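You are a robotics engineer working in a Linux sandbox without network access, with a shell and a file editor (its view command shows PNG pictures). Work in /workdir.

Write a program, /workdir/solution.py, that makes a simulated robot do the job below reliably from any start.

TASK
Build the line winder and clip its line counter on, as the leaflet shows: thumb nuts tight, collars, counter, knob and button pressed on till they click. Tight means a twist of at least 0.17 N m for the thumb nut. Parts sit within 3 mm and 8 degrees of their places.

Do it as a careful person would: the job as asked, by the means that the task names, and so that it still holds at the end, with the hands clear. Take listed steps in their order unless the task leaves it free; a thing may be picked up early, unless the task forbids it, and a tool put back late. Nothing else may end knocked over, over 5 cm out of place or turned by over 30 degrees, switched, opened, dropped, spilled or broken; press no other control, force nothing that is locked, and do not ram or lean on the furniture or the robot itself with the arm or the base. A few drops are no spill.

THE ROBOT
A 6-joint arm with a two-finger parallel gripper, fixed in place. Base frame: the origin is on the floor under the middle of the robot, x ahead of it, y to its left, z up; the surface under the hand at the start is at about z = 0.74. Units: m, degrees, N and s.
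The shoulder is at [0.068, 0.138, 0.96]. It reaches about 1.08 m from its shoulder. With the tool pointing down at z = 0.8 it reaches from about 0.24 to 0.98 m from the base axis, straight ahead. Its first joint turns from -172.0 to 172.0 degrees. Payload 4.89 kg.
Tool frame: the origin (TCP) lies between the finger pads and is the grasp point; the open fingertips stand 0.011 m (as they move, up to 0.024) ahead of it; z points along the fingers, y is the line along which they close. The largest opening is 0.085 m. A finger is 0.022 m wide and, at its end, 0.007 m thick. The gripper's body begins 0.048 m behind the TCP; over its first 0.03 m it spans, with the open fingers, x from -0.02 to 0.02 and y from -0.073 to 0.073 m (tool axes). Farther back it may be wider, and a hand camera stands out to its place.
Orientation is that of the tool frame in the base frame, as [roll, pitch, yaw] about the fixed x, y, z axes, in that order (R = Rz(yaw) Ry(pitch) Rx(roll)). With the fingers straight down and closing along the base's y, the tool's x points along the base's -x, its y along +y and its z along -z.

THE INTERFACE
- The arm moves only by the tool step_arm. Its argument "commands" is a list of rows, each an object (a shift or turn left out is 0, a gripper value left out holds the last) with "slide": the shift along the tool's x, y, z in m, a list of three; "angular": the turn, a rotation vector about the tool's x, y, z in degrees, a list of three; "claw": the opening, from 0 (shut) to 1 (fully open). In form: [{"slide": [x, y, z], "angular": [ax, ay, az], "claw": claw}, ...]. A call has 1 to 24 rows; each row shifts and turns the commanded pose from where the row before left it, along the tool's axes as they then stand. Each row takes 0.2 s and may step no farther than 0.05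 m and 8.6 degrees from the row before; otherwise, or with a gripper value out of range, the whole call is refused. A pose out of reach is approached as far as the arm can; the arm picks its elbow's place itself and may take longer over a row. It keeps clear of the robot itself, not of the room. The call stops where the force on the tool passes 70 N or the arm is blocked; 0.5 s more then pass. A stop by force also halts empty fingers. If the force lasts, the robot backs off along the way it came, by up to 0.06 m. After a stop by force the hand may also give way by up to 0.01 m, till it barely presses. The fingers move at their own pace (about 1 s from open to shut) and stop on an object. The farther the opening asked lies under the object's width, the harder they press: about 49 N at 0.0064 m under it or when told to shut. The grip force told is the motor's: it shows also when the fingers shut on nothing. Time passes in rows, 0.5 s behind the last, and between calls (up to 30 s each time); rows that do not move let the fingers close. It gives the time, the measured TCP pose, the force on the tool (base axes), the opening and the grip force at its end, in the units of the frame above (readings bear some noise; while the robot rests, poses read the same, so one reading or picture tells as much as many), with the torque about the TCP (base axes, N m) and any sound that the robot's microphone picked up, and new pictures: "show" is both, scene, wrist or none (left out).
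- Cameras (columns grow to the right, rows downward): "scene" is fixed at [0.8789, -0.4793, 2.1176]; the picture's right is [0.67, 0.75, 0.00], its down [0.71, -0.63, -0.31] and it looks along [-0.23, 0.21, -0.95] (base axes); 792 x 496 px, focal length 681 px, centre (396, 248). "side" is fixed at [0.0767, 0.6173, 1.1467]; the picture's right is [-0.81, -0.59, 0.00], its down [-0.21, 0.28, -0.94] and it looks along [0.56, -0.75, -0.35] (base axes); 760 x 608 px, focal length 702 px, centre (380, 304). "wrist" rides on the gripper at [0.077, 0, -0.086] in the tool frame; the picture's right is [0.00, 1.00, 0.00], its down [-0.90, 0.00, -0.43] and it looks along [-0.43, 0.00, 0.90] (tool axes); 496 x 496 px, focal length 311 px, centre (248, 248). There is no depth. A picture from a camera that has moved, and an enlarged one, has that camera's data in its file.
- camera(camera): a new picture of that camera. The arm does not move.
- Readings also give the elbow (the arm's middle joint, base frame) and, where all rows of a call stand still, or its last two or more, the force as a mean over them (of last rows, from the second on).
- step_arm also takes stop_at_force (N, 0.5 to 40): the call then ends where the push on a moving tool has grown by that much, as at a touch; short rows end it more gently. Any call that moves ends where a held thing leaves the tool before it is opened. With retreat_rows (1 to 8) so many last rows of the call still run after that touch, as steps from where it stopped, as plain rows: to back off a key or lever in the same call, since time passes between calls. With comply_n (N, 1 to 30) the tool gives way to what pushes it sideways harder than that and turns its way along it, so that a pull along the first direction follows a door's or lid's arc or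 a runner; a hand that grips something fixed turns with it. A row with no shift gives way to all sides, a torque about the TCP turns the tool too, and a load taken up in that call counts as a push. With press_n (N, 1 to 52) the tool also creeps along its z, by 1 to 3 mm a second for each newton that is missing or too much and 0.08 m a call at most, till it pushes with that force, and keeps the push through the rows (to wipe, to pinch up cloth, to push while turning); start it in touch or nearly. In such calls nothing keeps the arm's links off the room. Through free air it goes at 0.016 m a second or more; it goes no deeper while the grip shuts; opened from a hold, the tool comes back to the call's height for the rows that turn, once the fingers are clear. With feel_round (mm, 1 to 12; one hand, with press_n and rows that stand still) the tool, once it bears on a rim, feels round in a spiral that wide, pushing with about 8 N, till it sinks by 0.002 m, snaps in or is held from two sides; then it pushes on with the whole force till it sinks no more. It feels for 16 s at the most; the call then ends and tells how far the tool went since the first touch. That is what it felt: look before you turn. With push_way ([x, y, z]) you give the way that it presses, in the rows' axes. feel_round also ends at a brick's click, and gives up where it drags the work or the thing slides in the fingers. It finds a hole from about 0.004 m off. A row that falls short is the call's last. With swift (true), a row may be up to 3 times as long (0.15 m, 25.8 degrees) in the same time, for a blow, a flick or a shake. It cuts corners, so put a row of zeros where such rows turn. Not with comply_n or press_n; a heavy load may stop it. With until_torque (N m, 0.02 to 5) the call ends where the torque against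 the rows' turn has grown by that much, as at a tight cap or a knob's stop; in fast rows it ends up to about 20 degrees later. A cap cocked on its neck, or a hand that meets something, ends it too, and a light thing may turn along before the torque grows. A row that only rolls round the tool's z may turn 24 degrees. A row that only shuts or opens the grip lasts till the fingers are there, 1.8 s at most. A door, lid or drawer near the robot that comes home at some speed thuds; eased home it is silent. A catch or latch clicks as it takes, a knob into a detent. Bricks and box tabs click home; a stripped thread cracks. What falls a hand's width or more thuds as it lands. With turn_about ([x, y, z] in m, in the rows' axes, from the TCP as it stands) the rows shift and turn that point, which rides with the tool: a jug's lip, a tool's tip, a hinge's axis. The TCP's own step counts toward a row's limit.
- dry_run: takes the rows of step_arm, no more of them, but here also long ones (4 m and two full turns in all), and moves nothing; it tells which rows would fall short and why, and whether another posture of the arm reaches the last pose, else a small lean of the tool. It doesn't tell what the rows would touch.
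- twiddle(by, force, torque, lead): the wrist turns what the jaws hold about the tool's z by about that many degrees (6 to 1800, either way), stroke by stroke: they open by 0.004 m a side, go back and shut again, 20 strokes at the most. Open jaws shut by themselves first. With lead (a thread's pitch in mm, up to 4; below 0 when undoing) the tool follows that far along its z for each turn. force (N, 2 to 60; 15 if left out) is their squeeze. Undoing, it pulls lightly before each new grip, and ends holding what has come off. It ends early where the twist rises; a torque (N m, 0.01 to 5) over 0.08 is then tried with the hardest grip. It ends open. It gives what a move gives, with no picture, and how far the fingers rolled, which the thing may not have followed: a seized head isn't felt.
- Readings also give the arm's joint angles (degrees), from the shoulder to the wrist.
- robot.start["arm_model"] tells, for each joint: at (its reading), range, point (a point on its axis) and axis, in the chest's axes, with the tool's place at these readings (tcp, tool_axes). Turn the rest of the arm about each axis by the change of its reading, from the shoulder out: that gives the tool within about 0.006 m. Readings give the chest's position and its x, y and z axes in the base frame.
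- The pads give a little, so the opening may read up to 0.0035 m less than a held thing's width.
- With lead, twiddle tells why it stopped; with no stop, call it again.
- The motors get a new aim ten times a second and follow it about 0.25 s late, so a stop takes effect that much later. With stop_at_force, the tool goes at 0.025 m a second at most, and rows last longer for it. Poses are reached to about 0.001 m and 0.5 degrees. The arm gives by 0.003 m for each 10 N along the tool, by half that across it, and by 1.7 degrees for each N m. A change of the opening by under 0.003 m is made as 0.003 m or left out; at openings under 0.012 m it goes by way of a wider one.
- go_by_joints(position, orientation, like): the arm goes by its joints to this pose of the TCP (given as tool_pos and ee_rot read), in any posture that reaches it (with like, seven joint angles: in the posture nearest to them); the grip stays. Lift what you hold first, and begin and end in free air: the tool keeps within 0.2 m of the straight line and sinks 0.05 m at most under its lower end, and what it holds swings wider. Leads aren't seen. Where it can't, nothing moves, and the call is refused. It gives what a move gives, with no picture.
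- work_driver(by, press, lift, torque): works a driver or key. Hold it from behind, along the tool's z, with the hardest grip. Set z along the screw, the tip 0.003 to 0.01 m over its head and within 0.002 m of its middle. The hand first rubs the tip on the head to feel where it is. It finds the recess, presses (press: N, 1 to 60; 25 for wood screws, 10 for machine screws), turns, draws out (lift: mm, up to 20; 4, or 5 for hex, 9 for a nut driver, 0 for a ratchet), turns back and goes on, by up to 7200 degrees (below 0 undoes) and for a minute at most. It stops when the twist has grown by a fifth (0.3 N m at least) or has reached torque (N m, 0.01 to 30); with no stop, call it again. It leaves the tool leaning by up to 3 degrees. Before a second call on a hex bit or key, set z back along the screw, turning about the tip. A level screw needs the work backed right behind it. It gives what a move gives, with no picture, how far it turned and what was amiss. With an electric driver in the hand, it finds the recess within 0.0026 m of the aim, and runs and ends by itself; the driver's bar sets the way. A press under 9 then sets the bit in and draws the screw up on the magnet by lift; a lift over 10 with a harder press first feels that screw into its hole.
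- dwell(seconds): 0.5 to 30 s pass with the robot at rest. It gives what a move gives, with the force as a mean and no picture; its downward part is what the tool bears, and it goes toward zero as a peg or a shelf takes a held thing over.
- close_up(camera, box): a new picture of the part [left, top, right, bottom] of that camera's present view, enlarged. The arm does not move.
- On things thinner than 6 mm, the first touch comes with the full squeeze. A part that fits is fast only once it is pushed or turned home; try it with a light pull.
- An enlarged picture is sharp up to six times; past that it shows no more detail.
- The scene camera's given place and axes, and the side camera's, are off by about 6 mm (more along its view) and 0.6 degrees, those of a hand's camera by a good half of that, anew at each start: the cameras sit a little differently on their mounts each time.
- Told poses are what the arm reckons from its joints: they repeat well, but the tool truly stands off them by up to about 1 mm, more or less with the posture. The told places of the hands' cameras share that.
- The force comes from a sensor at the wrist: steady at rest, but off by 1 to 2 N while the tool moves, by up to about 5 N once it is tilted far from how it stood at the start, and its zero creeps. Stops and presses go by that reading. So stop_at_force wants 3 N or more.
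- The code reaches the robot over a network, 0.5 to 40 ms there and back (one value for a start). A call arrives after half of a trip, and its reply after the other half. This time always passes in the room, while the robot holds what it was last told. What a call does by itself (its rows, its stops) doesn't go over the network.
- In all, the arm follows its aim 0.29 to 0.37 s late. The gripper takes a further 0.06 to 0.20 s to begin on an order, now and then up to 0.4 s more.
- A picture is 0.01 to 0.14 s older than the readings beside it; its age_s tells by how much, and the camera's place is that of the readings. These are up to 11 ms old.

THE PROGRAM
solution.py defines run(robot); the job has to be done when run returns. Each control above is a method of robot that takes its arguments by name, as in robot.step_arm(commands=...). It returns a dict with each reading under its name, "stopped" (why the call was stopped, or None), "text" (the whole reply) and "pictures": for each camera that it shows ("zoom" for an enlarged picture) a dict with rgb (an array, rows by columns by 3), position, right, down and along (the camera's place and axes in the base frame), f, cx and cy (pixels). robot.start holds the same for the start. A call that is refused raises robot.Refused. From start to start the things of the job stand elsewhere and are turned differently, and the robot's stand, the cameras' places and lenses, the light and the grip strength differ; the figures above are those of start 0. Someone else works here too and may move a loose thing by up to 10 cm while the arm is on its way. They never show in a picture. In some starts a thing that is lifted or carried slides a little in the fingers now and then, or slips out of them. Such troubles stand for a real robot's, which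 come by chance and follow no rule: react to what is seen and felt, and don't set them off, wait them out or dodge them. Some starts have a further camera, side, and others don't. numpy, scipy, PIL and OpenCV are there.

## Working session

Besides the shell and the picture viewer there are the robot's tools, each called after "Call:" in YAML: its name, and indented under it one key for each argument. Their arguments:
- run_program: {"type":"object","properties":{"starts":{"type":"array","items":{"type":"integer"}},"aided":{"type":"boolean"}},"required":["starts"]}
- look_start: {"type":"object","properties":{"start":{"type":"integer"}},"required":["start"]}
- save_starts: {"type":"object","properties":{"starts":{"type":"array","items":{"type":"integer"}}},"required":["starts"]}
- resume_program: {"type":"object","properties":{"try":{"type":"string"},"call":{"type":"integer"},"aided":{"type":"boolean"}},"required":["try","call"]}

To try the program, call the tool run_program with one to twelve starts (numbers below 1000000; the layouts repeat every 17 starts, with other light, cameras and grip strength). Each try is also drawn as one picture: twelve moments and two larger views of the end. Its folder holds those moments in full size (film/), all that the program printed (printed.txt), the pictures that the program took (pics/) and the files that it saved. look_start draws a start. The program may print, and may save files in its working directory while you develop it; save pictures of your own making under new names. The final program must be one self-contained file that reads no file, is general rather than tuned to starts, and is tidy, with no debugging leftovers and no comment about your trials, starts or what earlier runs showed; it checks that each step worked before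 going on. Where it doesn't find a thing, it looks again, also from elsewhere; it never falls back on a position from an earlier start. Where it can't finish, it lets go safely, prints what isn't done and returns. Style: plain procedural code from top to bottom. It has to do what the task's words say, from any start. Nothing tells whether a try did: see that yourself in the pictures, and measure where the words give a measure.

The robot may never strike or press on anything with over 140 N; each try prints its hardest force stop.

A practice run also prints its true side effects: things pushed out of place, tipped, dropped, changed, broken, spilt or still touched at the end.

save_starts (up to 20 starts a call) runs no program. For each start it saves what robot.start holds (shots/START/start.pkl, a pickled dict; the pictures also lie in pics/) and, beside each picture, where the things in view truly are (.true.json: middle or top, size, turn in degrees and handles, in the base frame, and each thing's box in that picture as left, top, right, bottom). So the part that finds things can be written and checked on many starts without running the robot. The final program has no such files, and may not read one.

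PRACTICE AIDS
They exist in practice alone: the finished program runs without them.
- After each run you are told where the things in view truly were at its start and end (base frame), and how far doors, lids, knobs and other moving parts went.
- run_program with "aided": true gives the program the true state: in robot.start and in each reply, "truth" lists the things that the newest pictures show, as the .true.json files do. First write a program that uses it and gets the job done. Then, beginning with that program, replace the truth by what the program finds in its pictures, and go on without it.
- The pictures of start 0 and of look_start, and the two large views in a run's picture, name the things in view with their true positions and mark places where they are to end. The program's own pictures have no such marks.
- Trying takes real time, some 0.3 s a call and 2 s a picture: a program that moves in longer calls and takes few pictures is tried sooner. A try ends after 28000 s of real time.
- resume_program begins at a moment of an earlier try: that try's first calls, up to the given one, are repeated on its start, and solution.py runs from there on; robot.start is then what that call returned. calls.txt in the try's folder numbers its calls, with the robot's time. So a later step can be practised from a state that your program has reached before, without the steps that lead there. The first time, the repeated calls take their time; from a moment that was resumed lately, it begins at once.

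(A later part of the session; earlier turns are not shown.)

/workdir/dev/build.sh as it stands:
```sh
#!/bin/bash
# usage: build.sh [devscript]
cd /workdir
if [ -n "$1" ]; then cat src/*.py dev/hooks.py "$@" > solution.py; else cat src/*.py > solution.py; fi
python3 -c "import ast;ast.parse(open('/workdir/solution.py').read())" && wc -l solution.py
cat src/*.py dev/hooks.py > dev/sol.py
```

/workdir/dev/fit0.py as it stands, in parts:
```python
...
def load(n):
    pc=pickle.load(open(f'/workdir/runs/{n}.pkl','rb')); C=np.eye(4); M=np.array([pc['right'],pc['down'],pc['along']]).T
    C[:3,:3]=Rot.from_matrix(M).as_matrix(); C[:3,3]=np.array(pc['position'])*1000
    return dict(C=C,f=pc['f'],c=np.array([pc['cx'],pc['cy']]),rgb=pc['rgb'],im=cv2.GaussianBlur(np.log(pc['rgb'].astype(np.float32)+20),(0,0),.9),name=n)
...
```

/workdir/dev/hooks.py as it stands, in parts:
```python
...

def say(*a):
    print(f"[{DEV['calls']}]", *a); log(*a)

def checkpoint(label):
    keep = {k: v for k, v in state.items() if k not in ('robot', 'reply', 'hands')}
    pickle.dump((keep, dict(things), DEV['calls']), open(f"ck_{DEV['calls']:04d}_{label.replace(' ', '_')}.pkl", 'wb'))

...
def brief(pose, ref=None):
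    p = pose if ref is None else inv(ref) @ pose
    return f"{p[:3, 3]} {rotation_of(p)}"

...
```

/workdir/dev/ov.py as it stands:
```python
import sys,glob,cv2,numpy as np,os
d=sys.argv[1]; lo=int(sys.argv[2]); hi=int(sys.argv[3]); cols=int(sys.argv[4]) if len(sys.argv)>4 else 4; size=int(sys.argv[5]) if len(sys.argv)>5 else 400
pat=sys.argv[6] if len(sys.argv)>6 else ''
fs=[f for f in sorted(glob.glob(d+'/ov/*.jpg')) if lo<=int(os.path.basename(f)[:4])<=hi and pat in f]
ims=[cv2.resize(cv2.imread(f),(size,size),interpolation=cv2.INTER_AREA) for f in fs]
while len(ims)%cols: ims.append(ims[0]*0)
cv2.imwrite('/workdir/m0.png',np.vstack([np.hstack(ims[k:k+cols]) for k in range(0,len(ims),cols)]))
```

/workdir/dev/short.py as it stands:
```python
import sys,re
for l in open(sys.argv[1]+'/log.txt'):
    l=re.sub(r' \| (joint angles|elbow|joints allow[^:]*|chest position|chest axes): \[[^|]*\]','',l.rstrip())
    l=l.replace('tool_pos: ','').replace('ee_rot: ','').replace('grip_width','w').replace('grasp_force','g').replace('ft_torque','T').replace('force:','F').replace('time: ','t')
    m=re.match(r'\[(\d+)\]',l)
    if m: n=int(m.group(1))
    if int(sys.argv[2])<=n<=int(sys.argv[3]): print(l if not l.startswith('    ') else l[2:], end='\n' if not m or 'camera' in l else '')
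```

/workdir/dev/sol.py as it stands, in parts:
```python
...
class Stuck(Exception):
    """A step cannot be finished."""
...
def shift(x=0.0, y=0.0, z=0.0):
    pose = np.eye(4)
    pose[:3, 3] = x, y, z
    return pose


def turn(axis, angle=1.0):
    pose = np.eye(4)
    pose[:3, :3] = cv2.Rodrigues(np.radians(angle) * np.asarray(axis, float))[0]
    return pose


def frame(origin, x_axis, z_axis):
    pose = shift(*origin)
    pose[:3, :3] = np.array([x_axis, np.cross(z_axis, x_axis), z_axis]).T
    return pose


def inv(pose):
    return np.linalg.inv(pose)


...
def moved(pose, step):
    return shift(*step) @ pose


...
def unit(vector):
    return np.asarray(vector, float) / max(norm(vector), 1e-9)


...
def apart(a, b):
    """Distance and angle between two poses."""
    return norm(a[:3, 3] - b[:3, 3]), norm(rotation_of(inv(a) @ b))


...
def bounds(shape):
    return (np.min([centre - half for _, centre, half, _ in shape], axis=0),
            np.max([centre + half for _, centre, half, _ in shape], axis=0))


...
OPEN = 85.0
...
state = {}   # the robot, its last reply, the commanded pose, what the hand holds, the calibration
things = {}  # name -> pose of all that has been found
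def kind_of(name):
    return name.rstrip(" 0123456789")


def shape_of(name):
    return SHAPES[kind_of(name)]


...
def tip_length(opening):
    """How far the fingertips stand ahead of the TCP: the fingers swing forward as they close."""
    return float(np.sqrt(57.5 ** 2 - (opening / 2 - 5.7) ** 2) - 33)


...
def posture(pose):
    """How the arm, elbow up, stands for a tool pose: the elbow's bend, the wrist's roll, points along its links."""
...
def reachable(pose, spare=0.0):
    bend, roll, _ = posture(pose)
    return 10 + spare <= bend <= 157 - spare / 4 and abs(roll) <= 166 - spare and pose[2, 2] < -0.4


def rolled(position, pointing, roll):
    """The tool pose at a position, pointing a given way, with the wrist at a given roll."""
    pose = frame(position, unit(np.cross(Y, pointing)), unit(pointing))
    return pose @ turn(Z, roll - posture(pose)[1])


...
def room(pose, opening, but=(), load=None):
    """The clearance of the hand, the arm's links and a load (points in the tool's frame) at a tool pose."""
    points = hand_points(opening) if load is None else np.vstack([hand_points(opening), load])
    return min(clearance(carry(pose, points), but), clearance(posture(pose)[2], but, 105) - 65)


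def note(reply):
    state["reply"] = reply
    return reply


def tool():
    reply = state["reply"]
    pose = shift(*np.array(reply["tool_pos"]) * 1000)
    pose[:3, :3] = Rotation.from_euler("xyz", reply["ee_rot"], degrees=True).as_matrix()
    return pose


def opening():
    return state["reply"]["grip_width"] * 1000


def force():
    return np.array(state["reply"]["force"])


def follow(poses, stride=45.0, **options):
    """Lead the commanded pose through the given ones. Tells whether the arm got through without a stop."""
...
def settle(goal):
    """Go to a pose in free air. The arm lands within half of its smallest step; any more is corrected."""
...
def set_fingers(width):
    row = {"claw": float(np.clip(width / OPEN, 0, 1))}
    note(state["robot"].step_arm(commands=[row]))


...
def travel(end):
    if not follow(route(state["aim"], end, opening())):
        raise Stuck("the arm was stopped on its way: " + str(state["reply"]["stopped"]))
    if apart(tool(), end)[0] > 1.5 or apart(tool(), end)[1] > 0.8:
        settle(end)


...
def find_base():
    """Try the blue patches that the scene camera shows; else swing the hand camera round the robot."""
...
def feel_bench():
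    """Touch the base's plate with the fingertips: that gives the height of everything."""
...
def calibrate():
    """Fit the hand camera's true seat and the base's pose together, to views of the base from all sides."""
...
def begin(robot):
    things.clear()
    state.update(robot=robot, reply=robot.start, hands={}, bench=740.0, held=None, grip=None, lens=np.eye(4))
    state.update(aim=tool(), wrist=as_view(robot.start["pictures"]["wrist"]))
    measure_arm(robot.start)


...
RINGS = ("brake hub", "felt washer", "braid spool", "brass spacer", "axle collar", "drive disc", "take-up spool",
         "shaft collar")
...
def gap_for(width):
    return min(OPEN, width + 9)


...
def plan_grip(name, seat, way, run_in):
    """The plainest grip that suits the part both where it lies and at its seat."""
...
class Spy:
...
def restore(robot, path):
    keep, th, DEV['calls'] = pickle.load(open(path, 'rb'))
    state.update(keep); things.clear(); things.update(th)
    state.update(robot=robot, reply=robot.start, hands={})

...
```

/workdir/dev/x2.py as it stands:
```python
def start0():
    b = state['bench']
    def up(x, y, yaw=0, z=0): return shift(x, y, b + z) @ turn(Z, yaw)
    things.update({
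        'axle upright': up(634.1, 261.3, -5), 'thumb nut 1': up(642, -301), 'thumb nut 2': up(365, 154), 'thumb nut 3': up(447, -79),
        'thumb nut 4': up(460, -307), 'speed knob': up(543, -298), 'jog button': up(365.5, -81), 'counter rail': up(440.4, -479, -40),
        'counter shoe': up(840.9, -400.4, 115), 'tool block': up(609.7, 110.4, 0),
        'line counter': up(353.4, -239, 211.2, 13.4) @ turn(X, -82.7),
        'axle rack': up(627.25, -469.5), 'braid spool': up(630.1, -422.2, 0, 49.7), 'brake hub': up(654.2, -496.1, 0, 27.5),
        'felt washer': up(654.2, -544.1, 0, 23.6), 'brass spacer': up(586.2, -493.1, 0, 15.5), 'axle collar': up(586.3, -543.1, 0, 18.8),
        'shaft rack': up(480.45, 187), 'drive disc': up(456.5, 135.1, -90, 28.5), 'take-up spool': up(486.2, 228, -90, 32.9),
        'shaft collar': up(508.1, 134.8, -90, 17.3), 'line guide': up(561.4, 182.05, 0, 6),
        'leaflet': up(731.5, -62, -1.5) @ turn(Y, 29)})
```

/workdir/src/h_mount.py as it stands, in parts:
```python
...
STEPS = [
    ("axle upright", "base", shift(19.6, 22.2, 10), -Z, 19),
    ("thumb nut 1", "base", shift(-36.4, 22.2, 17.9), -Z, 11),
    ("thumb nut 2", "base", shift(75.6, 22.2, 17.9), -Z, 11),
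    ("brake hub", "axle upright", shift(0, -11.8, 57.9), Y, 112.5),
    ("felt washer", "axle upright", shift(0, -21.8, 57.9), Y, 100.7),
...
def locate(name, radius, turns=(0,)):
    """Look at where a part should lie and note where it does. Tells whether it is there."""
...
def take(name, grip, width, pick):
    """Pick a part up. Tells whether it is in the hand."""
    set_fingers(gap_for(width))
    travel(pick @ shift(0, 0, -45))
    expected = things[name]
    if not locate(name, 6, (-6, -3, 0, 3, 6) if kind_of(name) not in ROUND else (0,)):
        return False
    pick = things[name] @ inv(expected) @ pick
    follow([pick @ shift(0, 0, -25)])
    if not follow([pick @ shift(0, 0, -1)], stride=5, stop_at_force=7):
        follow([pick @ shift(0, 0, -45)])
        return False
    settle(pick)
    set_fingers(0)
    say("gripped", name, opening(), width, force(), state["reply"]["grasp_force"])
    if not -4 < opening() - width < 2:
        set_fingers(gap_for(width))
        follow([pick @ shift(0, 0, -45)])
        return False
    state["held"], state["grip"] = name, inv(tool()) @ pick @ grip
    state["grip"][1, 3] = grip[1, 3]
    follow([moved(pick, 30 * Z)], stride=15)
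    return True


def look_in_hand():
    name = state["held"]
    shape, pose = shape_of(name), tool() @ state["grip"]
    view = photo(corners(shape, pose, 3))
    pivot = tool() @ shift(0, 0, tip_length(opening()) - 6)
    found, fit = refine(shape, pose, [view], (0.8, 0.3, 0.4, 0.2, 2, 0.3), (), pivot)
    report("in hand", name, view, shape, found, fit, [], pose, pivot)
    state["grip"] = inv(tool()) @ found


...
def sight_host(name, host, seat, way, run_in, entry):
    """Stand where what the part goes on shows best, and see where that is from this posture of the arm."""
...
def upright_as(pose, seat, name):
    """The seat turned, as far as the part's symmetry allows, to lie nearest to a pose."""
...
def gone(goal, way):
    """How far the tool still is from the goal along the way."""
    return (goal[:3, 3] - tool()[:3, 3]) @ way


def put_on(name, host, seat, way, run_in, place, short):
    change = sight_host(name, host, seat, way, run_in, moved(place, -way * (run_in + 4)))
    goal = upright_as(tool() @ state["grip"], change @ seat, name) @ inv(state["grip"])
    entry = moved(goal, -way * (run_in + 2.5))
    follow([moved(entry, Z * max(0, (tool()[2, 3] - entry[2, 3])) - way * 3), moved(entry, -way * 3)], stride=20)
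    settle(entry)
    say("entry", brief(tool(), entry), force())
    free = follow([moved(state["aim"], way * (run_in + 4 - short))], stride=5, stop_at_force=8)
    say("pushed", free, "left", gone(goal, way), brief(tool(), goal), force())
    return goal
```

```bash
cd /workdir; head -12 runs/010_start0/printed.txt; grep -n "" runs/010_start0/log.txt | sed -n 45,50p | cut -c1-700; ls runs/010_start0/film
```

```text
[1, 4, 6, 8, 9, 9, 9, 5, 4, 5, 4, 3, 1, -3, -2, -1, -2, -3, 1]
ready z 791.5 yaw -129.6 F [2.0, -2.4, 0.3] T [0.05, -0.04, -0.02] w 0.024 None [] 99.5
0 z 791.4 yaw -129.9 F [2.4, -1.5, 0.1] T [-0.04, 0.0, 0.0] w 0.024 None [] 104.2
1 z 791.4 yaw -129.6 F [2.3, -1.5, 0.1] T [-0.07, -0.02, 0.0] w 0.024 None [] 109.1
2 z 791.0 yaw -129.6 F [1.7, -1.7, 0.3] T [0.01, -0.04, 0.02] w 0.0237 None [] 113.7
3 z 790.7 yaw -129.6 F [2.2, -1.4, 0.6] T [-0.07, 0.0, 0.02] w 0.0237 None [] 117.8
4 z 789.4 yaw -129.6 F [1.5, -0.8, 0.5] T [-0.03, 0.01, 0.02] w 0.024 None [] 122.3
5 z 789.5 yaw -129.9 F [2.4, -1.4, 0.6] T [-0.06, 0.0, 0.01] w 0.024 None [] 126.4
6 z 789.6 yaw -129.9 F [2.2, -1.9, -0.2] T [0.01, -0.01, -0.02] w 0.0237 None [] 130.9
7 z 789.7 yaw -129.9 F [2.0, -1.7, 0.7] T [0.0, -0.02, 0.01] w 0.024 None [] 135.2
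8 z 789.2 yaw -129.9 F [1.4, -1.9, 0.2] T [0.03, -0.1, 0.01] w 0.024 None [] 139.3
9 z 788.5 yaw -130.1 F [2.5, -2.4, 0.6] T [0.04, -0.02, 0.01] w 0.024 None [] 143.6
45:[95] step_arm {'commands': 13, 'until_torque': 0.08}
46:    time: 195.9 | tool_pos: [0.5362, -0.0583, 0.7845] | ee_rot: [179.6, 0.4, -130.1] | force: [1.9, -2.0, 0.2] | ft_torque: [0.01, 0.01, 0.0] | grip_width: 0.0237 | grasp_force: 49.3 | joint angles: [-23.5, 20.7, 0.0, 126.7, 147.2, 89.5, -73.4] | elbow: [0.201, -0.053, 1.3579] | joints allow a turn about the tool's z of: [240.0, -100.0] | chest position: [0.0, 0.0001, 0.9602] | chest axes: [[1.0, 0.0, 0.0], [0.0, 1.0, 0.0], [0.0, 0.0, 1.0]]
47:[96] step_arm {'commands': 13, 'until_torque': 0.08}
48:    time: 197.6 | tool_pos: [0.5357, -0.0578, 0.7841] | ee_rot: [179.5, 0.2, 148.5] | force: [0.1, -0.3, -0.4] | ft_torque: [0.04, 0.03, 0.0] | grip_width: 0.0294 | grasp_force: 0.0 | joint angles: [-23.4, 20.7, 0.0, 127.2, 148.1, 89.6, 8.1] | elbow: [0.2, -0.0529, 1.358] | joints allow a turn about the tool's z of: [160.0, -180.0] | chest position: [0.0, 0.0001, 0.9602] | chest axes: [[1.0, 0.0, 0.0], [0.0, 1.0, 0.0], [0.0, 0.0, 1.0]] | stopped in row 6: the torque grew by the amount asked; the commanded pose is now the measured one
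49:[97] step_arm {'commands': 3}
50:    time: 198.8 | tool_pos: [0.5357, -0.0578, 0.7841] | ee_rot: [179.5, 0.1, 145.2] | force: [0.3, -0.5, 0.1] | mean force: [0.26, -0.45, 0.07] | ft_torque: [0.06, 0.04, 0.0] | grip_width: 0.0294 | grasp_force: 0.1 | joint angles: [-23.4, 20.7, 0.0, 127.2, 148.1, 89.6, 11.4] | elbow: [0.2, -0.0529, 1.358] | joints allow a turn about the tool's z of: [160.0, -180.0] | chest position: [0.0, 0.0001, 0.9602] | chest axes: [[1.0, 0.0, 0.0], [0.0, 1.0, 0.0], [0.0, 0.0, 1.0]]
00_0s.png
01_18s.png
02_29s.png
03_46s.png
04_63s.png
05_78s.png
06_95s.png
07_114s.png
08_139s.png
09_165s.png
10_187s.png
11_212s.png
```

```bash
cd /workdir; sed -n '1,3p;93,97p' runs/010_start0/calls.txt; cat > dev/x4.py <<'EOF'
def run(robot):
    restore(Spy(robot), '/workdir/runs/008_start0/ck_0072_on_thumb_nut_1.pkl'); robot = state['robot']
    def call(rows, **o):
        r = note(robot.step_arm(commands=rows, **o)); return r
    def roll(a, n): return [{'angular': [0, 0, a / n]}] * n
    def st(tag):
        r = state['reply']; print(tag, 'yaw %.1f' % (r['ee_rot'][2]), 'Tz', r['ft_torque'][2], r['grip_width'], r['stopped'] or '', [k for k in r if k not in ('stopped','text','time','tool_pos','ee_rot','force','ft_torque','grip_width','grasp_force','joint angles','elbow','chest position','chest axes','pictures','mean force') and 'allow' not in k], [l for l in r['text'].split('\n') if 'sound' in l or 'heard' in l or 'crack' in l])
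    call(roll(40, 2)); st('go')
    for k in range(16):
        call(roll(4, 1)); st('slow')
    call([{'claw': 29 / 85}] + roll(-100, 5) + [{'claw': 0}]); st('again')
    for k in range(20):
        call(roll(4, 1)); st('slow')
EOF
dev/build.sh dev/x4.py
```

```text
1 2.1 s step_arm
2 2.1 s camera
3 4.2 s step_arm
93 187.4 s step_arm
94 191.8 s step_arm
95 195.9 s step_arm
96 197.6 s step_arm
97 198.8 s step_arm
1105 solution.py
```

Call:
resume_program:
  try: "010_start0"
  call: 95

```text
start 0: the program ran to its end; ended at 231 s after 38 calls; force stops 0; side effects: sp nut1 is still touched; picture: runs/011_start0/film.png
truly, at the start (base frame, m): axle upright middle [0.629, 0.211, 0.777], turned 85.0 degrees; brake hub middle [0.654, -0.496, 0.768], turned 0.0 degrees; felt washer middle [0.654, -0.544, 0.764], turned 0.0 degrees; braid spool middle [0.63, -0.422, 0.79], turned 0.0 degrees; brass spacer middle [0.586, -0.493, 0.756], turned 0.0 degrees; drive disc middle [0.456, 0.135, 0.769], turned -90.0 degrees; empty take-up spool middle [0.486, 0.228, 0.773], turned -90.0 degrees; counter rail middle [0.44, -0.479, 0.752], turned -130.0 degrees; counter shoe middle [0.844, -0.407, 0.751], turned 25.0 degrees; line guide middle [0.562, 0.182, 0.779], turned -90.0 degrees; tool block middle [0.609, 0.11, 0.747], turned -90.0 degrees; axle collar middle [0.586, -0.543, 0.759], turned 0.0 degrees; shaft collar middle [0.508, 0.135, 0.757], turned -90.0 degrees; clip-on line counter middle [0.367, -0.263, 0.758], turned 121.0 degrees; thumb nut middle [0.365, 0.154, 0.747], turned -165.0 degrees; thumb nut middle [0.642, -0.301, 0.747], turned -132.0 degrees
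truly, at the end (base frame, m): axle upright middle [0.593, -0.109, 0.787], turned -5.0 degrees; brake hub middle [0.654, -0.496, 0.768], turned 0.0 degrees; felt washer middle [0.654, -0.544, 0.764], turned 0.0 degrees; braid spool middle [0.63, -0.422, 0.79], turned 0.0 degrees; brass spacer middle [0.586, -0.493, 0.756], turned 0.0 degrees; drive disc middle [0.456, 0.135, 0.769], turned -90.0 degrees; empty take-up spool middle [0.486, 0.228, 0.773], turned -90.0 degrees; counter rail middle [0.44, -0.479, 0.752], turned -130.0 degrees; counter shoe middle [0.844, -0.407, 0.751], turned 25.0 degrees; line guide middle [0.562, 0.182, 0.779], turned -90.0 degrees; tool block middle [0.609, 0.11, 0.747], turned -90.0 degrees; axle collar middle [0.586, -0.543, 0.759], turned 0.0 degrees; shaft collar middle [0.508, 0.135, 0.757], turned -90.0 degrees; clip-on line counter middle [0.367, -0.263, 0.758], turned 121.0 degrees; thumb nut middle [0.365, 0.154, 0.747], turned -165.0 degrees; thumb nut middle [0.536, -0.058, 0.765], turned -124.0 degrees
go yaw -169.6 Tz 0.02 0.0237  [] []
slow yaw -173.9 Tz 0.02 0.0237  [] []
slow yaw -177.8 Tz 0.02 0.0237  [] []
slow yaw 178.2 Tz 0.04 0.0237  [] []
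slow yaw 174.4 Tz 0.02 0.0237  [] []
slow yaw 170.2 Tz 0.01 0.0237  [] []
slow yaw 166.2 Tz 0.02 0.0237  [] []
slow yaw 162.5 Tz 0.01 0.0237  [] []
slow yaw 158.1 Tz 0.03 0.0237  [] []
slow yaw 154.3 Tz 0.08 0.0237  [] []
slow yaw 150.3 Tz 0.06 0.0237  [] []
slow yaw 146.5 Tz 0.23 0.0237  [] []
slow yaw 142.5 Tz 0.19 0.024  [] []
slow yaw 138.8 Tz 0.28 0.024  [] []
slow yaw 134.7 Tz 0.33 0.024  [] []
slow yaw 130.9 Tz 0.34 0.024  [] []
slow yaw 126.5 Tz 0.3 0.024  [] []
again yaw -134.1 Tz 0.02 0.024  [] []
slow yaw -137.3 Tz 0.3 0.024  [] []
slow yaw -141.3 Tz 0.29 0.024  [] []
slow yaw -145.6 Tz 0.25 0.024  [] []
slow yaw -149.4 Tz 0.19 0.024  [] []
slow yaw -153.2 Tz 0.26 0.024  [] []
slow yaw -157.4 Tz 0.21 0.024  [] []
slow yaw -161.1 Tz 0.38 0.024  [] []
slow yaw -165.2 Tz 0.33 0.024  [] []
slow yaw -169.4 Tz 0.23 0.024  [] []
slow yaw -173.8 Tz 0.12 0.024  [] []
slow yaw -177.6 Tz 0.16 0.024  [] []
slow yaw 178.7 Tz 0.25 0.024  [] []
slow yaw 174.6 Tz 0.33 0.024  [] []
slow yaw 170.7 Tz 0.3 0.024  [] []
slow yaw 166.6 Tz 0.22 0.024  [] []
slow yaw 162.3 Tz 0.14 0.024  [] []
slow yaw 158.7 Tz 0.27 0.0237  [] []
slow yaw 155.0 Tz 0.31 0.024  [] []
slow yaw 150.8 Tz 0.31 0.024  [] []
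slow yaw 146.6 Tz 0.29 0.024  [] []
```

```bash
cd /workdir; python3 - <<'EOF'
p='src/h_mount.py'; s=open(p).read()
s=s[:s.index('def put_on')]
s=s.replace('''    follow([pick @ shift(0, 0, -25)])
    if not follow([pick @ shift(0, 0, -1)], stride=5, stop_at_force=7):
        follow([pick @ shift(0, 0, -45)])
        return False
    settle(pick)
''','''    settle(pick @ shift(0, 0, -25))
    if not follow([pick], stride=5, stop_at_force=7):
        follow([pick @ shift(0, 0, -45)])
        return False
''').replace('''state["held"], state["grip"] = name, inv(tool()) @ pick @ grip''','''state.update(held=name, width=opening(), grip=inv(tool()) @ pick @ grip)''')
s+='''def slide_home(goal, way, beyond, push=8):
    """Go on along the way until the goal or a stop that lasts, easing any side load. Tells how far is left."""
    for _ in range(6):
        before, resting = gone(goal, way), force()
        end = moved(state["aim"], way * ((goal - state["aim"])[:3, 3] @ way + beyond))
        if follow([end], stride=5, stop_at_force=push) or gone(goal, way) < 1 or before - gone(goal, way) < 1:
            break
        side = force() - resting
        say("   slide stop", gone(goal, way), side)
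        follow([moved(state["aim"], np.clip(0.15 * (side - way * (side @ way)), -1, 1) - way)])
    say("   slid", gone(goal, way), force())
    return gone(goal, way)


def put_on(name, host, seat, way, run_in, place, short):
    """Set the held part on as far as it goes easily. Gives the seat as seen from here, or None if it won't go on."""
    for tries in (((0, 0), (1, 0), (-1, 0), (0, 1), (0, -1)), ((0, 0), (1, 1), (-1, -1), (1, -1), (-1, 1), (2, 0), (-2, 0))):
        seen = sight_host(name, host, seat, way, run_in, moved(place, -way * (run_in + 4))) @ seat
        goal = upright_as(tool() @ state["grip"], seen, name) @ inv(state["grip"])
        across = unit(goal[:3, 1] - way * (goal[:3, 1] @ way))
        for a, b in tries:
            aimed = moved(goal, a * np.cross(across, way) + b * across)
            entry = moved(aimed, -way * (run_in + 3))
            if (a, b) == (0, 0):
                follow([moved(entry, Z * max(0, tool()[2, 3] - entry[2, 3]))], stride=25)
            settle(entry)
            follow([moved(aimed, -way * max(short, run_in - 4))], stride=4, stop_at_force=8)
            say("try", a, b, "in", run_in - gone(goal, way), brief(tool(), goal), force())
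            if gone(goal, way) < run_in - 2.3:
                slide_home(moved(aimed, -way * short), way, 0 if short else 1)
                return seen
            follow([entry])
    return None


def let_go():
    """Open the fingers a little and draw them back."""
    name = state["held"]
    things[name], state["held"] = tool() @ state["grip"], None
    set_fingers(gap_for(state["width"]))
    follow([state["aim"] @ shift(0, 0, -45)], stride=15)


def heard_click():
    return "click" in state["reply"]["text"]


def press(way, firmly):
    """Push along a way, ever harder until it clicks. Tells whether it did."""
    for push in (16, 32, 50) if firmly else (8,):
        note(state["robot"].step_arm(commands=[{}] * 8, press_n=push, push_way=(way @ state["aim"][:3, :3]).tolist()))
        say("   press", push, force(), tool()[:3, 3], state["reply"]["stopped"], state["reply"]["text"].split("\\n")[-1])
        if heard_click():
            return True
    return False


def push_ring(name, seat, way, clicks):
    """Push a ring home with the fingers astride its axle. Tells how far short it stays, and whether it clicked."""
    reach = bounds(shape_of(name))[1][1] + 11
    behind = (seat - things[name])[:3, 3] @ way + 4
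    astride = inv(frame((0, -reach, tip_length(12) - 4), Y, -Z))
    level = frame(seat[:3, 3], np.cross(way, Z), Z)
    poses = [level @ turn(Y, lean) @ inv(astride) @ turn(Z, half) for lean in (0, 15, -15) for half in (0, 180)]
    poses = [pose for pose in poses if reachable(pose, 2) and room(moved(pose, -way * behind), 12, (name,)) > 0.5]
    if not poses:
        raise Stuck(f"no room to push the {name} home")
    goal = min(poses, key=lambda pose: apart(pose, tool())[1])
    start = moved(goal, -way * behind)
    set_fingers(12)
    travel(start @ shift(0, 0, -30))
    if not follow([start], stride=5, stop_at_force=6):
        raise Stuck(f"the fingers did not get behind the {name}")
    slide_home(goal, way, 3, 6)
    clicked = heard_click() or clicks and press(way, True)
    left = gone(goal, way)
    state["aim"] = moved(goal, -way * left)
    follow([moved(state["aim"], -way * 4)])
    follow([state["aim"] @ shift(0, 0, -45)])
    return left, clicked


def press_down(name, seat):
    """Press a part down with the shut fingertips. Tells how far short it stays, and whether it clicked."""
    top = (8.5, 0, 51.7) if name == "line counter" else (0, 0, bounds(shape_of(name))[1][2])
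    angles = (90, -90) if name == "line counter" else range(0, 360, 30)
    poses = [seat @ shift(*top) @ turn(Z, angle) @ turn(X, 180) @ shift(0, 0, -tip_length(0)) for angle in angles]
    goal = min((pose for pose in poses if reachable(pose, 2) and room(pose, 0, (name,)) > 1), key=lambda pose: apart(pose, tool())[1])
    set_fingers(0)
    travel(moved(goal, 14 * Z))
    follow([moved(goal, -1.5 * Z)], stride=5, stop_at_force=6)
    say("   touch", gone(goal, -Z))
    clicked = heard_click() or press(-Z, True)
    left = gone(goal, -Z)
    state["aim"] = moved(goal, left * Z)
    follow([moved(goal, 40 * Z)])
    return left, clicked


def roll_rows(angle, pace):
    count = int(np.ceil(abs(angle) / pace))
    return [{"angular": [0, 0, angle / count]} for _ in range(count)]


def tighten(name, seat):
    """Run a nut down its stud stroke by stroke and tighten it. Tells whether the twist was reached."""
    gap, rolls = 29, np.arange(-162, 163, 3)

    def hand(height, roll):
        return rolled(seat[:3, 3] + (height + 9 + tip_length(24)) * Z, -Z, roll)

    def free_rolls(height):
        clear = [room(hand(height, roll), gap, (name,)) > 1.3 for roll in rolls]
        runs = [list(run) for is_clear, run in itertools.groupby(range(len(rolls)), clear.__getitem__) if is_clear]
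        return [(rolls[run[0]], rolls[run[-1]]) for run in runs]

    last = max(free_rolls(-3), key=lambda run: min(run[1] - run[0], 240) - abs(run[0] + run[1]) / 100, default=None)
    if last is None:
        raise Stuck(f"no room to turn the {name}")
    height, middle = max(0, things[name][2, 3] - seat[2, 3]), (last[0] + last[1]) / 2
    set_fingers(gap)
    travel(hand(height + 25, middle))
    if not follow([hand(height, middle)], stride=5, stop_at_force=7):
        return False
    shut, slack, snug, twist = [{"claw": 0}], [{"claw": gap / OPEN}], 0, 0.25
    for _ in range(60):
        depth = -3 if snug else max(height - 0.7, 0)
        low, high = last if snug else next((run for run in free_rolls(depth) if run[0] <= middle <= run[1]), last)
        low, high = max(low, middle - 120), min(high, middle + 120)
        sweep = min(high - low, 60) if snug else high - low
        if abs(back := low - posture(state["aim"])[1]) > 1:
            note(state["robot"].step_arm(commands=roll_rows(back, 24)))
            state["aim"] = state["aim"] @ turn(Z, back)
        settle(hand(depth, low))
        if snug:
            rows = shut + roll_rows(sweep, 3)
        else:
            stroke = shut + roll_rows(sweep, 24) + slack + roll_rows(-sweep, 24)
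            rows = stroke * (count := 24 // len(stroke))
            height -= count * sweep / 360
        stopped = note(state["robot"].step_arm(commands=rows, until_torque=twist if snug else 0.1))["stopped"]
        say("   turn", snug, round(height, 1), low, high, stopped, state["reply"]["ft_torque"], force(), opening())
        if stopped or snug:
            state["aim"] = tool()
            set_fingers(gap)
        if snug and stopped and "torque" in stopped:
            break
        snug += bool(snug or stopped or height < -2)
        twist = 0.25 if snug < 4 else 0.2
        if snug > 14:
            break
    follow([moved(state["aim"], 45 * Z)], stride=20)
    return 0 < snug <= 14


CLICKING = ("axle collar", "shaft collar", "line counter", "speed knob", "jog button")


def mount(name, host, seat, way, run_in):
    seat, way = things[host] @ seat, things[host][:3, :3] @ way
    grip, width, pick, place, short = plan_grip(name, seat, way, run_in)
    if not take(name, grip, width, pick):
        raise Stuck("not taken")
    seat = put_on(name, host, seat, way, run_in, place, short)
    if seat is None:
        raise Stuck("not put on")
    let_go()
    if name in RINGS:
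        say("ring", push_ring(name, seat, way, name in CLICKING))
    elif name in CLICKING:
        say("down", press_down(name, seat))
    elif kind_of(name) == "thumb nut":
        say("tight", tighten(name, seat))
    things[name] = upright_as(things[name], seat, name)
    locate(name, 2)


'''
open(p,'w').write(s)
EOF
cat > dev/x3.py <<'EOF'
CK, LAST = None, 20
def run(robot):
    robot = Spy(robot); t0 = _time.process_time()
    if CK: restore(robot, '/workdir/runs/' + CK)
    else:
        begin(robot)
        find_base(); feel_bench(); calibrate(); say('base', brief(things['base']), 'lens', brief(state['lens']))
        start0(); state['done'] = 0
    try:
      for k in range(state.get('done', 0), LAST):
        state['done'] = k; checkpoint(STEPS[k][0])
        mount(*STEPS[k]); say('DONE', STEPS[k][0], state['reply']['time'])
      state['done'] = LAST; checkpoint('end')
    except Stuck as e: say('STUCK', e)
    say('cpu', _time.process_time() - t0)
EOF
sed -i 's/^def say(\*a):/def say(*a):\n    a = [round(float(x), 2) if isinstance(x, float) else x for x in a]/; s/print(f"\[{DEV\[.calls.\]}\]", \*a); log(\*a)/print(f"[{DEV['"'"'calls'"'"']}]", *a, file=open("say.txt", "a")); log(*a)/' dev/hooks.py; grep -A3 "^def say" dev/hooks.py
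sed -i 's/^CK, LAST.*/CK, LAST = "008_start0\/ck_0024_cal.pkl", 20/' dev/x3.py; dev/build.sh dev/x2.py dev/x3.py
```

```text
def say(*a):
    a = [round(float(x), 2) if isinstance(x, float) else x for x in a]
    print(f"[{DEV['calls']}]", *a, file=open("say.txt", "a")); log(*a)

1285 solution.py
```

Call:
resume_program:
  try: "008_start0"
  call: 24

```text
start 0: the program ran to its end; ended at 452 s after 194 calls; force stops 0; side effects: none; picture: runs/012_start0/film.png
truly, at the start (base frame, m): axle upright middle [0.629, 0.211, 0.777], turned 85.0 degrees; brake hub middle [0.654, -0.496, 0.768], turned 0.0 degrees; felt washer middle [0.654, -0.544, 0.764], turned 0.0 degrees; braid spool middle [0.63, -0.422, 0.79], turned 0.0 degrees; brass spacer middle [0.586, -0.493, 0.756], turned 0.0 degrees; drive disc middle [0.456, 0.135, 0.769], turned -90.0 degrees; empty take-up spool middle [0.486, 0.228, 0.773], turned -90.0 degrees; counter rail middle [0.44, -0.479, 0.752], turned -130.0 degrees; counter shoe middle [0.844, -0.407, 0.751], turned 25.0 degrees; line guide middle [0.562, 0.182, 0.779], turned -90.0 degrees; tool block middle [0.609, 0.11, 0.747], turned -90.0 degrees; axle collar middle [0.586, -0.543, 0.759], turned 0.0 degrees; shaft collar middle [0.508, 0.135, 0.757], turned -90.0 degrees; clip-on line counter middle [0.367, -0.263, 0.758], turned 121.0 degrees; thumb nut middle [0.365, 0.154, 0.747], turned -165.0 degrees; thumb nut middle [0.642, -0.301, 0.747], turned -132.0 degrees
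truly, at the end (base frame, m): axle upright middle [0.592, -0.109, 0.787], turned -169.0 degrees; brake hub middle [0.592, -0.071, 0.807], turned 0.0 degrees; felt washer middle [0.654, -0.544, 0.764], turned 1.0 degrees; braid spool middle [0.63, -0.422, 0.79], turned 0.0 degrees; brass spacer middle [0.586, -0.493, 0.756], turned 0.0 degrees; drive disc middle [0.456, 0.135, 0.769], turned -90.0 degrees; empty take-up spool middle [0.486, 0.228, 0.773], turned -90.0 degrees; counter rail middle [0.44, -0.479, 0.752], turned -130.0 degrees; counter shoe middle [0.844, -0.407, 0.751], turned 25.0 degrees; line guide middle [0.562, 0.182, 0.779], turned -90.0 degrees; tool block middle [0.609, 0.11, 0.747], turned -90.0 degrees; axle collar middle [0.586, -0.543, 0.759], turned 0.0 degrees; shaft collar middle [0.508, 0.135, 0.757], turned -90.0 degrees; clip-on line counter middle [0.367, -0.263, 0.758], turned 121.0 degrees; thumb nut middle [0.648, -0.058, 0.765], turned 146.0 degrees; thumb nut middle [0.536, -0.058, 0.765], turned -111.0 degrees
```

```bash
cd /workdir; d=$(ls -d runs/* | tail -1); echo $d; grep -v "   turn 0" $d/say.txt | cut -c1-190
```

```text
runs/012_start0
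[28] locate axle upright fit 0.73 [ 0.17  0.21 -0.16] [-0.02 -0.04 -0.33]
[31] gripped axle upright 32.0 31.7 [-0.2 -1.   0.1] 48.4
[34] in hand axle upright fit 0.64 [0.38 0.04 0.13] [-0.06 -0.38 -0.11]
[35] host axle upright fit 0.90 [-0.11  0.33 -0.62] [-0.04 -0.02  0.04]
[40] try 0 0 in 4.48 [ -0.24   0.   -14.52] [-0.08 -0.15  0.11] [ 0.1 -0.1 -2.1]
[41]    slid 0.22 [ 0.5  0.  -0.8]
[44] locate axle upright fit 0.78 [-0.24 -0.74 -0.07] [ 0.   -0.06 -0.11]
[44] DONE axle upright 66.6
[47] locate thumb nut 1 fit 0.67 [-0.69  0.09 -0.02] [ 0.    0.01 -0.  ]
[52] gripped thumb nut 1 24.0 23.6 [ 0.3 -0.6  0.9] 49.0
[55] in hand thumb nut 1 fit 0.75 [ 0.12 -0.21 -0.07] [-0.03 -0.14 -0.  ]
[56] host thumb nut 1 fit 0.97 [-0.54 -0.03 -0.03] [-0. -0. -0.]
[60] try 0 0 in 4.33 [ 0.57 -0.05 -6.67] [ 0.07 -0.03 -0.  ] [ 1.4 -1.1 -0.4]
[61]    slid 6.17 [ 1.  -0.5  0.3]
[107]    turn 1 -0.5 -81 36 stopped in row 8: the torque grew by the amount asked; the commanded pose is now the measured one [0.06, 0.1, -0.2] [1.4 0.  0.3] 24.0
[109] tight True
[110] locate thumb nut 1 fit 0.67 [ 0.18 -0.13 -0.  ] [-0.    0.01 -0.  ]
[110] DONE thumb nut 1 203.5
[114] locate thumb nut 2 fit 0.73 [-0.27  0.42 -0.01] [-0.01  0.01 -0.  ]
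[119] gripped thumb nut 2 24.0 23.6 [0.9 0.2 1.1] 48.4
[122] in hand thumb nut 2 fit 0.77 [0.23 0.26 0.01] [ 0.05 -0.1   0.  ]
[123] host thumb nut 2 fit 0.97 [-0.49  0.22 -0.18] [-0.    0.01 -0.03]
[126] try 0 0 in 4.46 [ 0.03  0.35 -6.54] [-0.15 -0.09 -0.  ] [0.4 1.5 0. ]
[127]    slid 6.54 [-0.1 -0.1  1. ]
[181]    turn 1 -0.7 18 39 stopped in row 4: the torque grew by the amount asked; the commanded pose is now the measured one [-0.02, 0.2, -0.18] [ 0.1 -0.8  0.8] 24.0
[183] tight True
[184] locate thumb nut 2 fit 0.75 [ 0.18 -0.06  0.01] [ 0.01 -0.   -0.  ]
[184] DONE thumb nut 2 404.4
[187] locate brake hub fit 0.83 [-0.04  0.69 -0.15] [-0.05  0.   -1.32]
[191] gripped brake hub 43.2 43.7 [ 0.6 -0.2  0.6] 47.2
[194] in hand brake hub fit 0.96 [-0.15  0.08 -0.02] [ 0.   -1.25 -0.15]
[195] host brake hub fit 1.00 [0.35 0.75 0.13] [ 0.   -0.   -0.11]
[198] try 0 0 in 3.49 [-108.98    0.8    -2.4 ] [0.1  0.04 0.04] [ 0.3 -0.3  0.2]
[199]    slid 0.9 [-1.7 -1.9  0. ]
[205]    slide stop 1.55 [-0.5 -1.4 -0.5]
[207]    slid 1.55 [ 0.1 -1.  -0.4]
[209] ring (np.float64(1.5504318395404115), False)
[210] locate brake hub fit 0.92 [ 0.1  -0.58  0.13] [-0.11 -0.    0.99]
[210] DONE brake hub 439.4
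[213] locate felt washer fit 0.81 [-0.16  0.68  0.02] [-0.07  0.    1.36]
[216] gripped felt washer 30.1 35.4 [0.3 0.1 2. ] 49.1
[218] STUCK not taken
[218] cpu 21.35
```

```bash
cd /workdir; python3 - <<'EOF'
p='src/h_mount.py'; s=open(p).read()
s=s.replace('''    set_fingers(0)
    say("gripped"''','''    set_fingers(width - 3 if name == "felt washer" else 0)
    say("gripped"''').replace("(0.8, 0.3, 0.4, 0.2, 2, 0.3)","(0.8, 0.3, 0.4, 0.2, 0.8, 0.3)")
open(p,'w').write(s)
EOF
cat > dev/res.sh <<'EOF'
#!/bin/bash
# res.sh run call last
cd /workdir; f=$(cd runs; ls $1/ck_$(printf %04d $2)_* | tail -1)
sed -i "s|^CK, LAST.*|CK, LAST = '$f', ${3:-20}|" dev/x3.py; dev/build.sh dev/x2.py dev/x3.py; grep ^CK dev/x3.py
EOF
chmod +x dev/res.sh; dev/res.sh 012_start0 210
```

```text
1285 solution.py
CK, LAST = '012_start0/ck_0210_felt_washer.pkl', 20
```

Call:
resume_program:
  try: "012_start0"
  call: 210

```text
start 0: the program ran to its end; ended at 501 s after 42 calls; force stops 0; side effects: sp bulk is still touched; picture: runs/013_start0/film.png
truly, at the start (base frame, m): axle upright middle [0.629, 0.211, 0.777], turned 85.0 degrees; brake hub middle [0.654, -0.496, 0.768], turned 0.0 degrees; felt washer middle [0.654, -0.544, 0.764], turned 0.0 degrees; braid spool middle [0.63, -0.422, 0.79], turned 0.0 degrees; brass spacer middle [0.586, -0.493, 0.756], turned 0.0 degrees; drive disc middle [0.456, 0.135, 0.769], turned -90.0 degrees; empty take-up spool middle [0.486, 0.228, 0.773], turned -90.0 degrees; counter rail middle [0.44, -0.479, 0.752], turned -130.0 degrees; counter shoe middle [0.844, -0.407, 0.751], turned 25.0 degrees; line guide middle [0.562, 0.182, 0.779], turned -90.0 degrees; tool block middle [0.609, 0.11, 0.747],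 turned -90.0 degrees; axle collar middle [0.586, -0.543, 0.759], turned 0.0 degrees; shaft collar middle [0.508, 0.135, 0.757], turned -90.0 degrees; clip-on line counter middle [0.367, -0.263, 0.758], turned 121.0 degrees; thumb nut middle [0.365, 0.154, 0.747], turned -165.0 degrees; thumb nut middle [0.642, -0.301, 0.747], turned -132.0 degrees
truly, at the end (base frame, m): axle upright middle [0.592, -0.109, 0.787], turned 129.0 degrees; brake hub middle [0.592, -0.071, 0.807], turned 0.0 degrees; felt washer middle [0.592, -0.081, 0.808], turned 0.0 degrees; braid spool middle [0.592, -0.153, 0.807], turned 0.0 degrees; brass spacer middle [0.586, -0.493, 0.756], turned 0.0 degrees; drive disc middle [0.456, 0.135, 0.769], turned -90.0 degrees; empty take-up spool middle [0.486, 0.228, 0.773], turned -90.0 degrees; counter rail middle [0.44, -0.479, 0.752], turned -130.0 degrees; counter shoe middle [0.844, -0.407, 0.751], turned 25.0 degrees; line guide middle [0.562, 0.182, 0.779], turned -90.0 degrees; tool block middle [0.609, 0.11, 0.747], turned -90.0 degrees; axle collar middle [0.586, -0.543, 0.759], turned 0.0 degrees; shaft collar middle [0.508, 0.135, 0.757], turned -90.0 degrees; clip-on line counter middle [0.367, -0.263, 0.758], turned 121.0 degrees; thumb nut middle [0.648, -0.058, 0.765], turned 146.0 degrees; thumb nut middle [0.536, -0.058, 0.765], turned -111.0 degrees
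```

```bash
cd /workdir; d=$(ls -d runs/* | tail -1); echo $d; grep -v "   turn 0" $d/say.txt | cut -c1-190
```

```text
runs/013_start0
[213] locate felt washer fit 0.78 [ 0.05  0.44 -0.06] [-0.11 -0.    0.15]
[217] gripped felt washer 33.6 35.4 [-0.4 -0.4  0.5] 3.9
[220] in hand felt washer fit 0.82 [-0.56  0.24  0.43] [0.   0.45 0.03]
[221] host felt washer fit 1.00 [0.71 0.44 0.14] [ 0.   -0.   -0.13]
[224] try 0 0 in 4.05 [-96.64   0.1    0.8 ] [-0.    0.28  0.13] [-0.1 -0.2 -0.3]
[225]    slid 0.05 [ 1.4 -0.7 -0.1]
[231]    slid 0.65 [ 0.  -2.2 -0.6]
[233] ring (np.float64(0.6514913604466022), False)
[234] locate felt washer fit 0.95 [-0.39 -0.41  0.04] [ 0.   -0.    0.21]
[234] DONE felt washer 472.2
[237] locate braid spool fit 0.88 [0.06 0.38 0.03] [-0.35  0.   -0.11]
[240] gripped braid spool 72.3 74 [ 0.6 -0.4 -0.1] 47.5
[243] in hand braid spool fit 0.90 [-0.27  0.15 -0.31] [ 0.01 -0.27 -0.04]
[244] host braid spool fit 1.00 [0.81 0.59 0.15] [0.   0.   0.05]
[247] try 0 0 in 4.12 [-88.48  -0.5   -0.29] [-0.   -0.17 -0.01] [ 0.5 -0.2 -1.7]
[248]    slid 0.58 [ 2.  -4.8 -2. ]
[252] STUCK the arm was stopped on its way: stopped in row 2: the held thing left the tool; the commanded pose is now the measured one
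[252] cpu 2.01
```

```bash
cd /workdir; python3 dev/short.py runs/013_start0 240 252; python3 dev/ov.py runs/013_start0 0 300; ls runs/013_start0/film
```

```text
[240] step_arm {'commands': 1}  t482.2 | [0.6297, -0.4218, 0.7928] | [180.0, 0.4, 89.9] | F [0.6, -0.4, -0.1] | mean F [0.27, 0.06, 0.44] | T: [0.02, 0.07, 0.01] | w: 0.0723 | g: 47.5
## gripped braid spool 72.3 74 [ 0.6 -0.4 -0.1] 47.5
[241] step_arm {'commands': 3}  t483.4 | [0.63, -0.4221, 0.823] | [180.0, 0.4, 89.9] | F [0.4, 0.1, -1.8] | T: [-0.03, 0.07, 0.0] | w: 0.0723 | g: 47.4
[242] step_arm {'commands': 12}  t486.7 | [0.5916, -0.2195, 0.8142] | [180.0, 0.0, 89.9] | F [-0.3, 0.3, -1.6] | T: [-0.05, -0.03, 0.0] | w: 0.0723 | g: 47.9
[243] camera {'camera': 'wrist'}
## in hand braid spool fit 0.90 [-0.27  0.15 -0.31] [ 0.01 -0.27 -0.04]
[244] close_up {'camera': 'wrist', 'box': [111, 29, 385, 303]}
## host braid spool fit 1.00 [0.81 0.59 0.15] [0.   0.   0.05]
[245] step_arm {'commands': 1}  t487.6 | [0.5915, -0.2061, 0.8142] | [180.0, 0.0, 89.9] | F [0.3, -0.1, -1.7] | T: [0.02, 0.04, 0.01] | w: 0.0723 | g: 47.3
[246] step_arm {'commands': 1}  t488.4 | [0.5918, -0.2063, 0.81] | [180.0, -0.1, 89.9] | F [0.1, 0.5, -1.4] | T: [-0.08, 0.03, 0.0] | w: 0.0723 | g: 47.7
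[247] step_arm {'commands': 2, 'stop_at_force': 8}  t489.4 | [0.5919, -0.1989, 0.8101] | [180.0, 0.0, 89.9] | F [0.5, -0.2, -1.7] | T: [0.0, 0.0, -0.01] | w: 0.0723 | g: 47.9
## try 0 0 in 4.12 [-88.48  -0.5   -0.29] [-0.   -0.17 -0.01] [ 0.5 -0.2 -1.7]
[248] step_arm {'commands': 18, 'stop_at_force': 8}  t493.6 | [0.592, -0.111, 0.8103] | [179.9, 0.2, 89.8] | F [2.0, -4.8, -2.0] | T: [-0.12, 0.06, 0.0] | w: 0.0723 | g: 47.9
##    slid 0.58 [ 2.  -4.8 -2. ]
[249] step_arm {'commands': 1}  t495.2 | [0.592, -0.1113, 0.8106] | [180.0, 0.0, 89.9] | F [0.5, 0.3, -0.2] | mean F [0.41, -0.08, -0.65] | T: [-0.04, 0.07, 0.01] | w: 0.0816 | g: 0.1
[250] step_arm {'commands': 3}  t496.4 | [0.592, -0.1099, 0.8555] | [179.9, 0.0, 89.9] | F [-0.1, 0.3, 0.1] | T: [-0.04, 0.0, -0.01] | w: 0.0816 | g: 0.2
[251] step_arm {'commands': 1}  t499.6 | [0.5937, -0.11, 0.8661] | [179.5, 0.0, 89.9] | F [0.4, 0.1, 24.0] | mean F [-0.98, 0.44, 16.27] | T: [-0.05, 0.01, 0.0] | w: 0.0218 | g: 3.9
[252] step_arm {'commands': 2}  t501.0 | [0.5929, -0.1511, 0.8678] | [179.5, -0.1, 90.0] | F [-1.3, 0.2, 4.8] | T: [-0.01, 0.02, -0.02] | w: 0.0099 | g: 0.6 | stopped in row 2: the held thing left the tool; the commanded pose is now the measured one
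## STUCK the arm was stopped on its way: stopped in row 2: the held thing left the tool; the commanded pose is now the measured one
## cpu 2.01
00_38s.png
01_59s.png
02_82s.png
03_101s.png
04_119s.png
05_158s.png
06_193s.png
07_244s.png
08_290s.png
09_353s.png
10_446s.png
11_501s.png
```

View /workdir/m0.png

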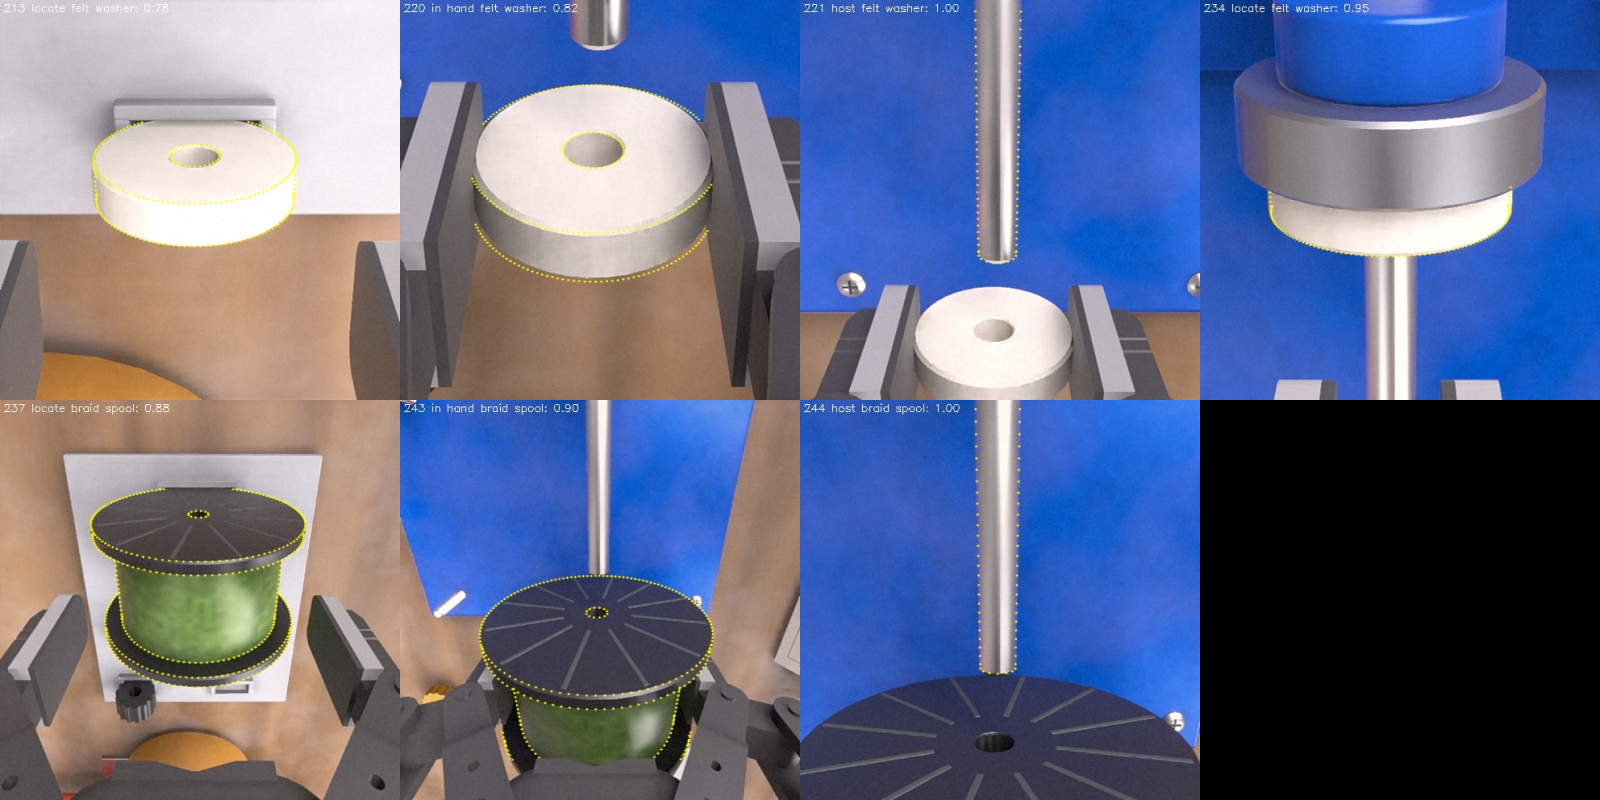

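```bash
cd /workdir; python3 - <<'EOF'
p='src/h_mount.py'; s=open(p).read()
s=s.replace('''    follow([state["aim"] @ shift(0, 0, -45)], stride=15)
''','''    draw_back()
''').replace('''    follow([state["aim"] @ shift(0, 0, -45)])
    return left''','''    draw_back()
    return left''').replace('''    follow([moved(state["aim"], 45 * Z)], stride=20)
''','''    draw_back()
''').replace('''def let_go():''','''def draw_back():
    """Draw the hand straight back until the fingers can open and shut freely."""
    poses = [state["aim"] @ shift(0, 0, -back) for back in range(40, 150, 10)]
    poses = [pose for pose in poses if reachable(pose, -3)] or poses
    follow([next((pose for pose in poses if min(room(pose, 0), room(pose, 50), room(pose, OPEN)) > 7), poses[-1])], stride=20)


def let_go():''')
open(p,'w').write(s)
p='dev/x3.py'; s=open(p).read()
s=s.replace("        mount(*STEPS[k]);","        if k in SKIP: continue\n        mount(*STEPS[k]);").replace("def run","SKIP = (12, 13)\ndef run")
open(p,'w').write(s)
EOF
dev/res.sh 012_start0 210
```

```text
1294 solution.py
CK, LAST = '012_start0/ck_0210_felt_washer.pkl', 20
```

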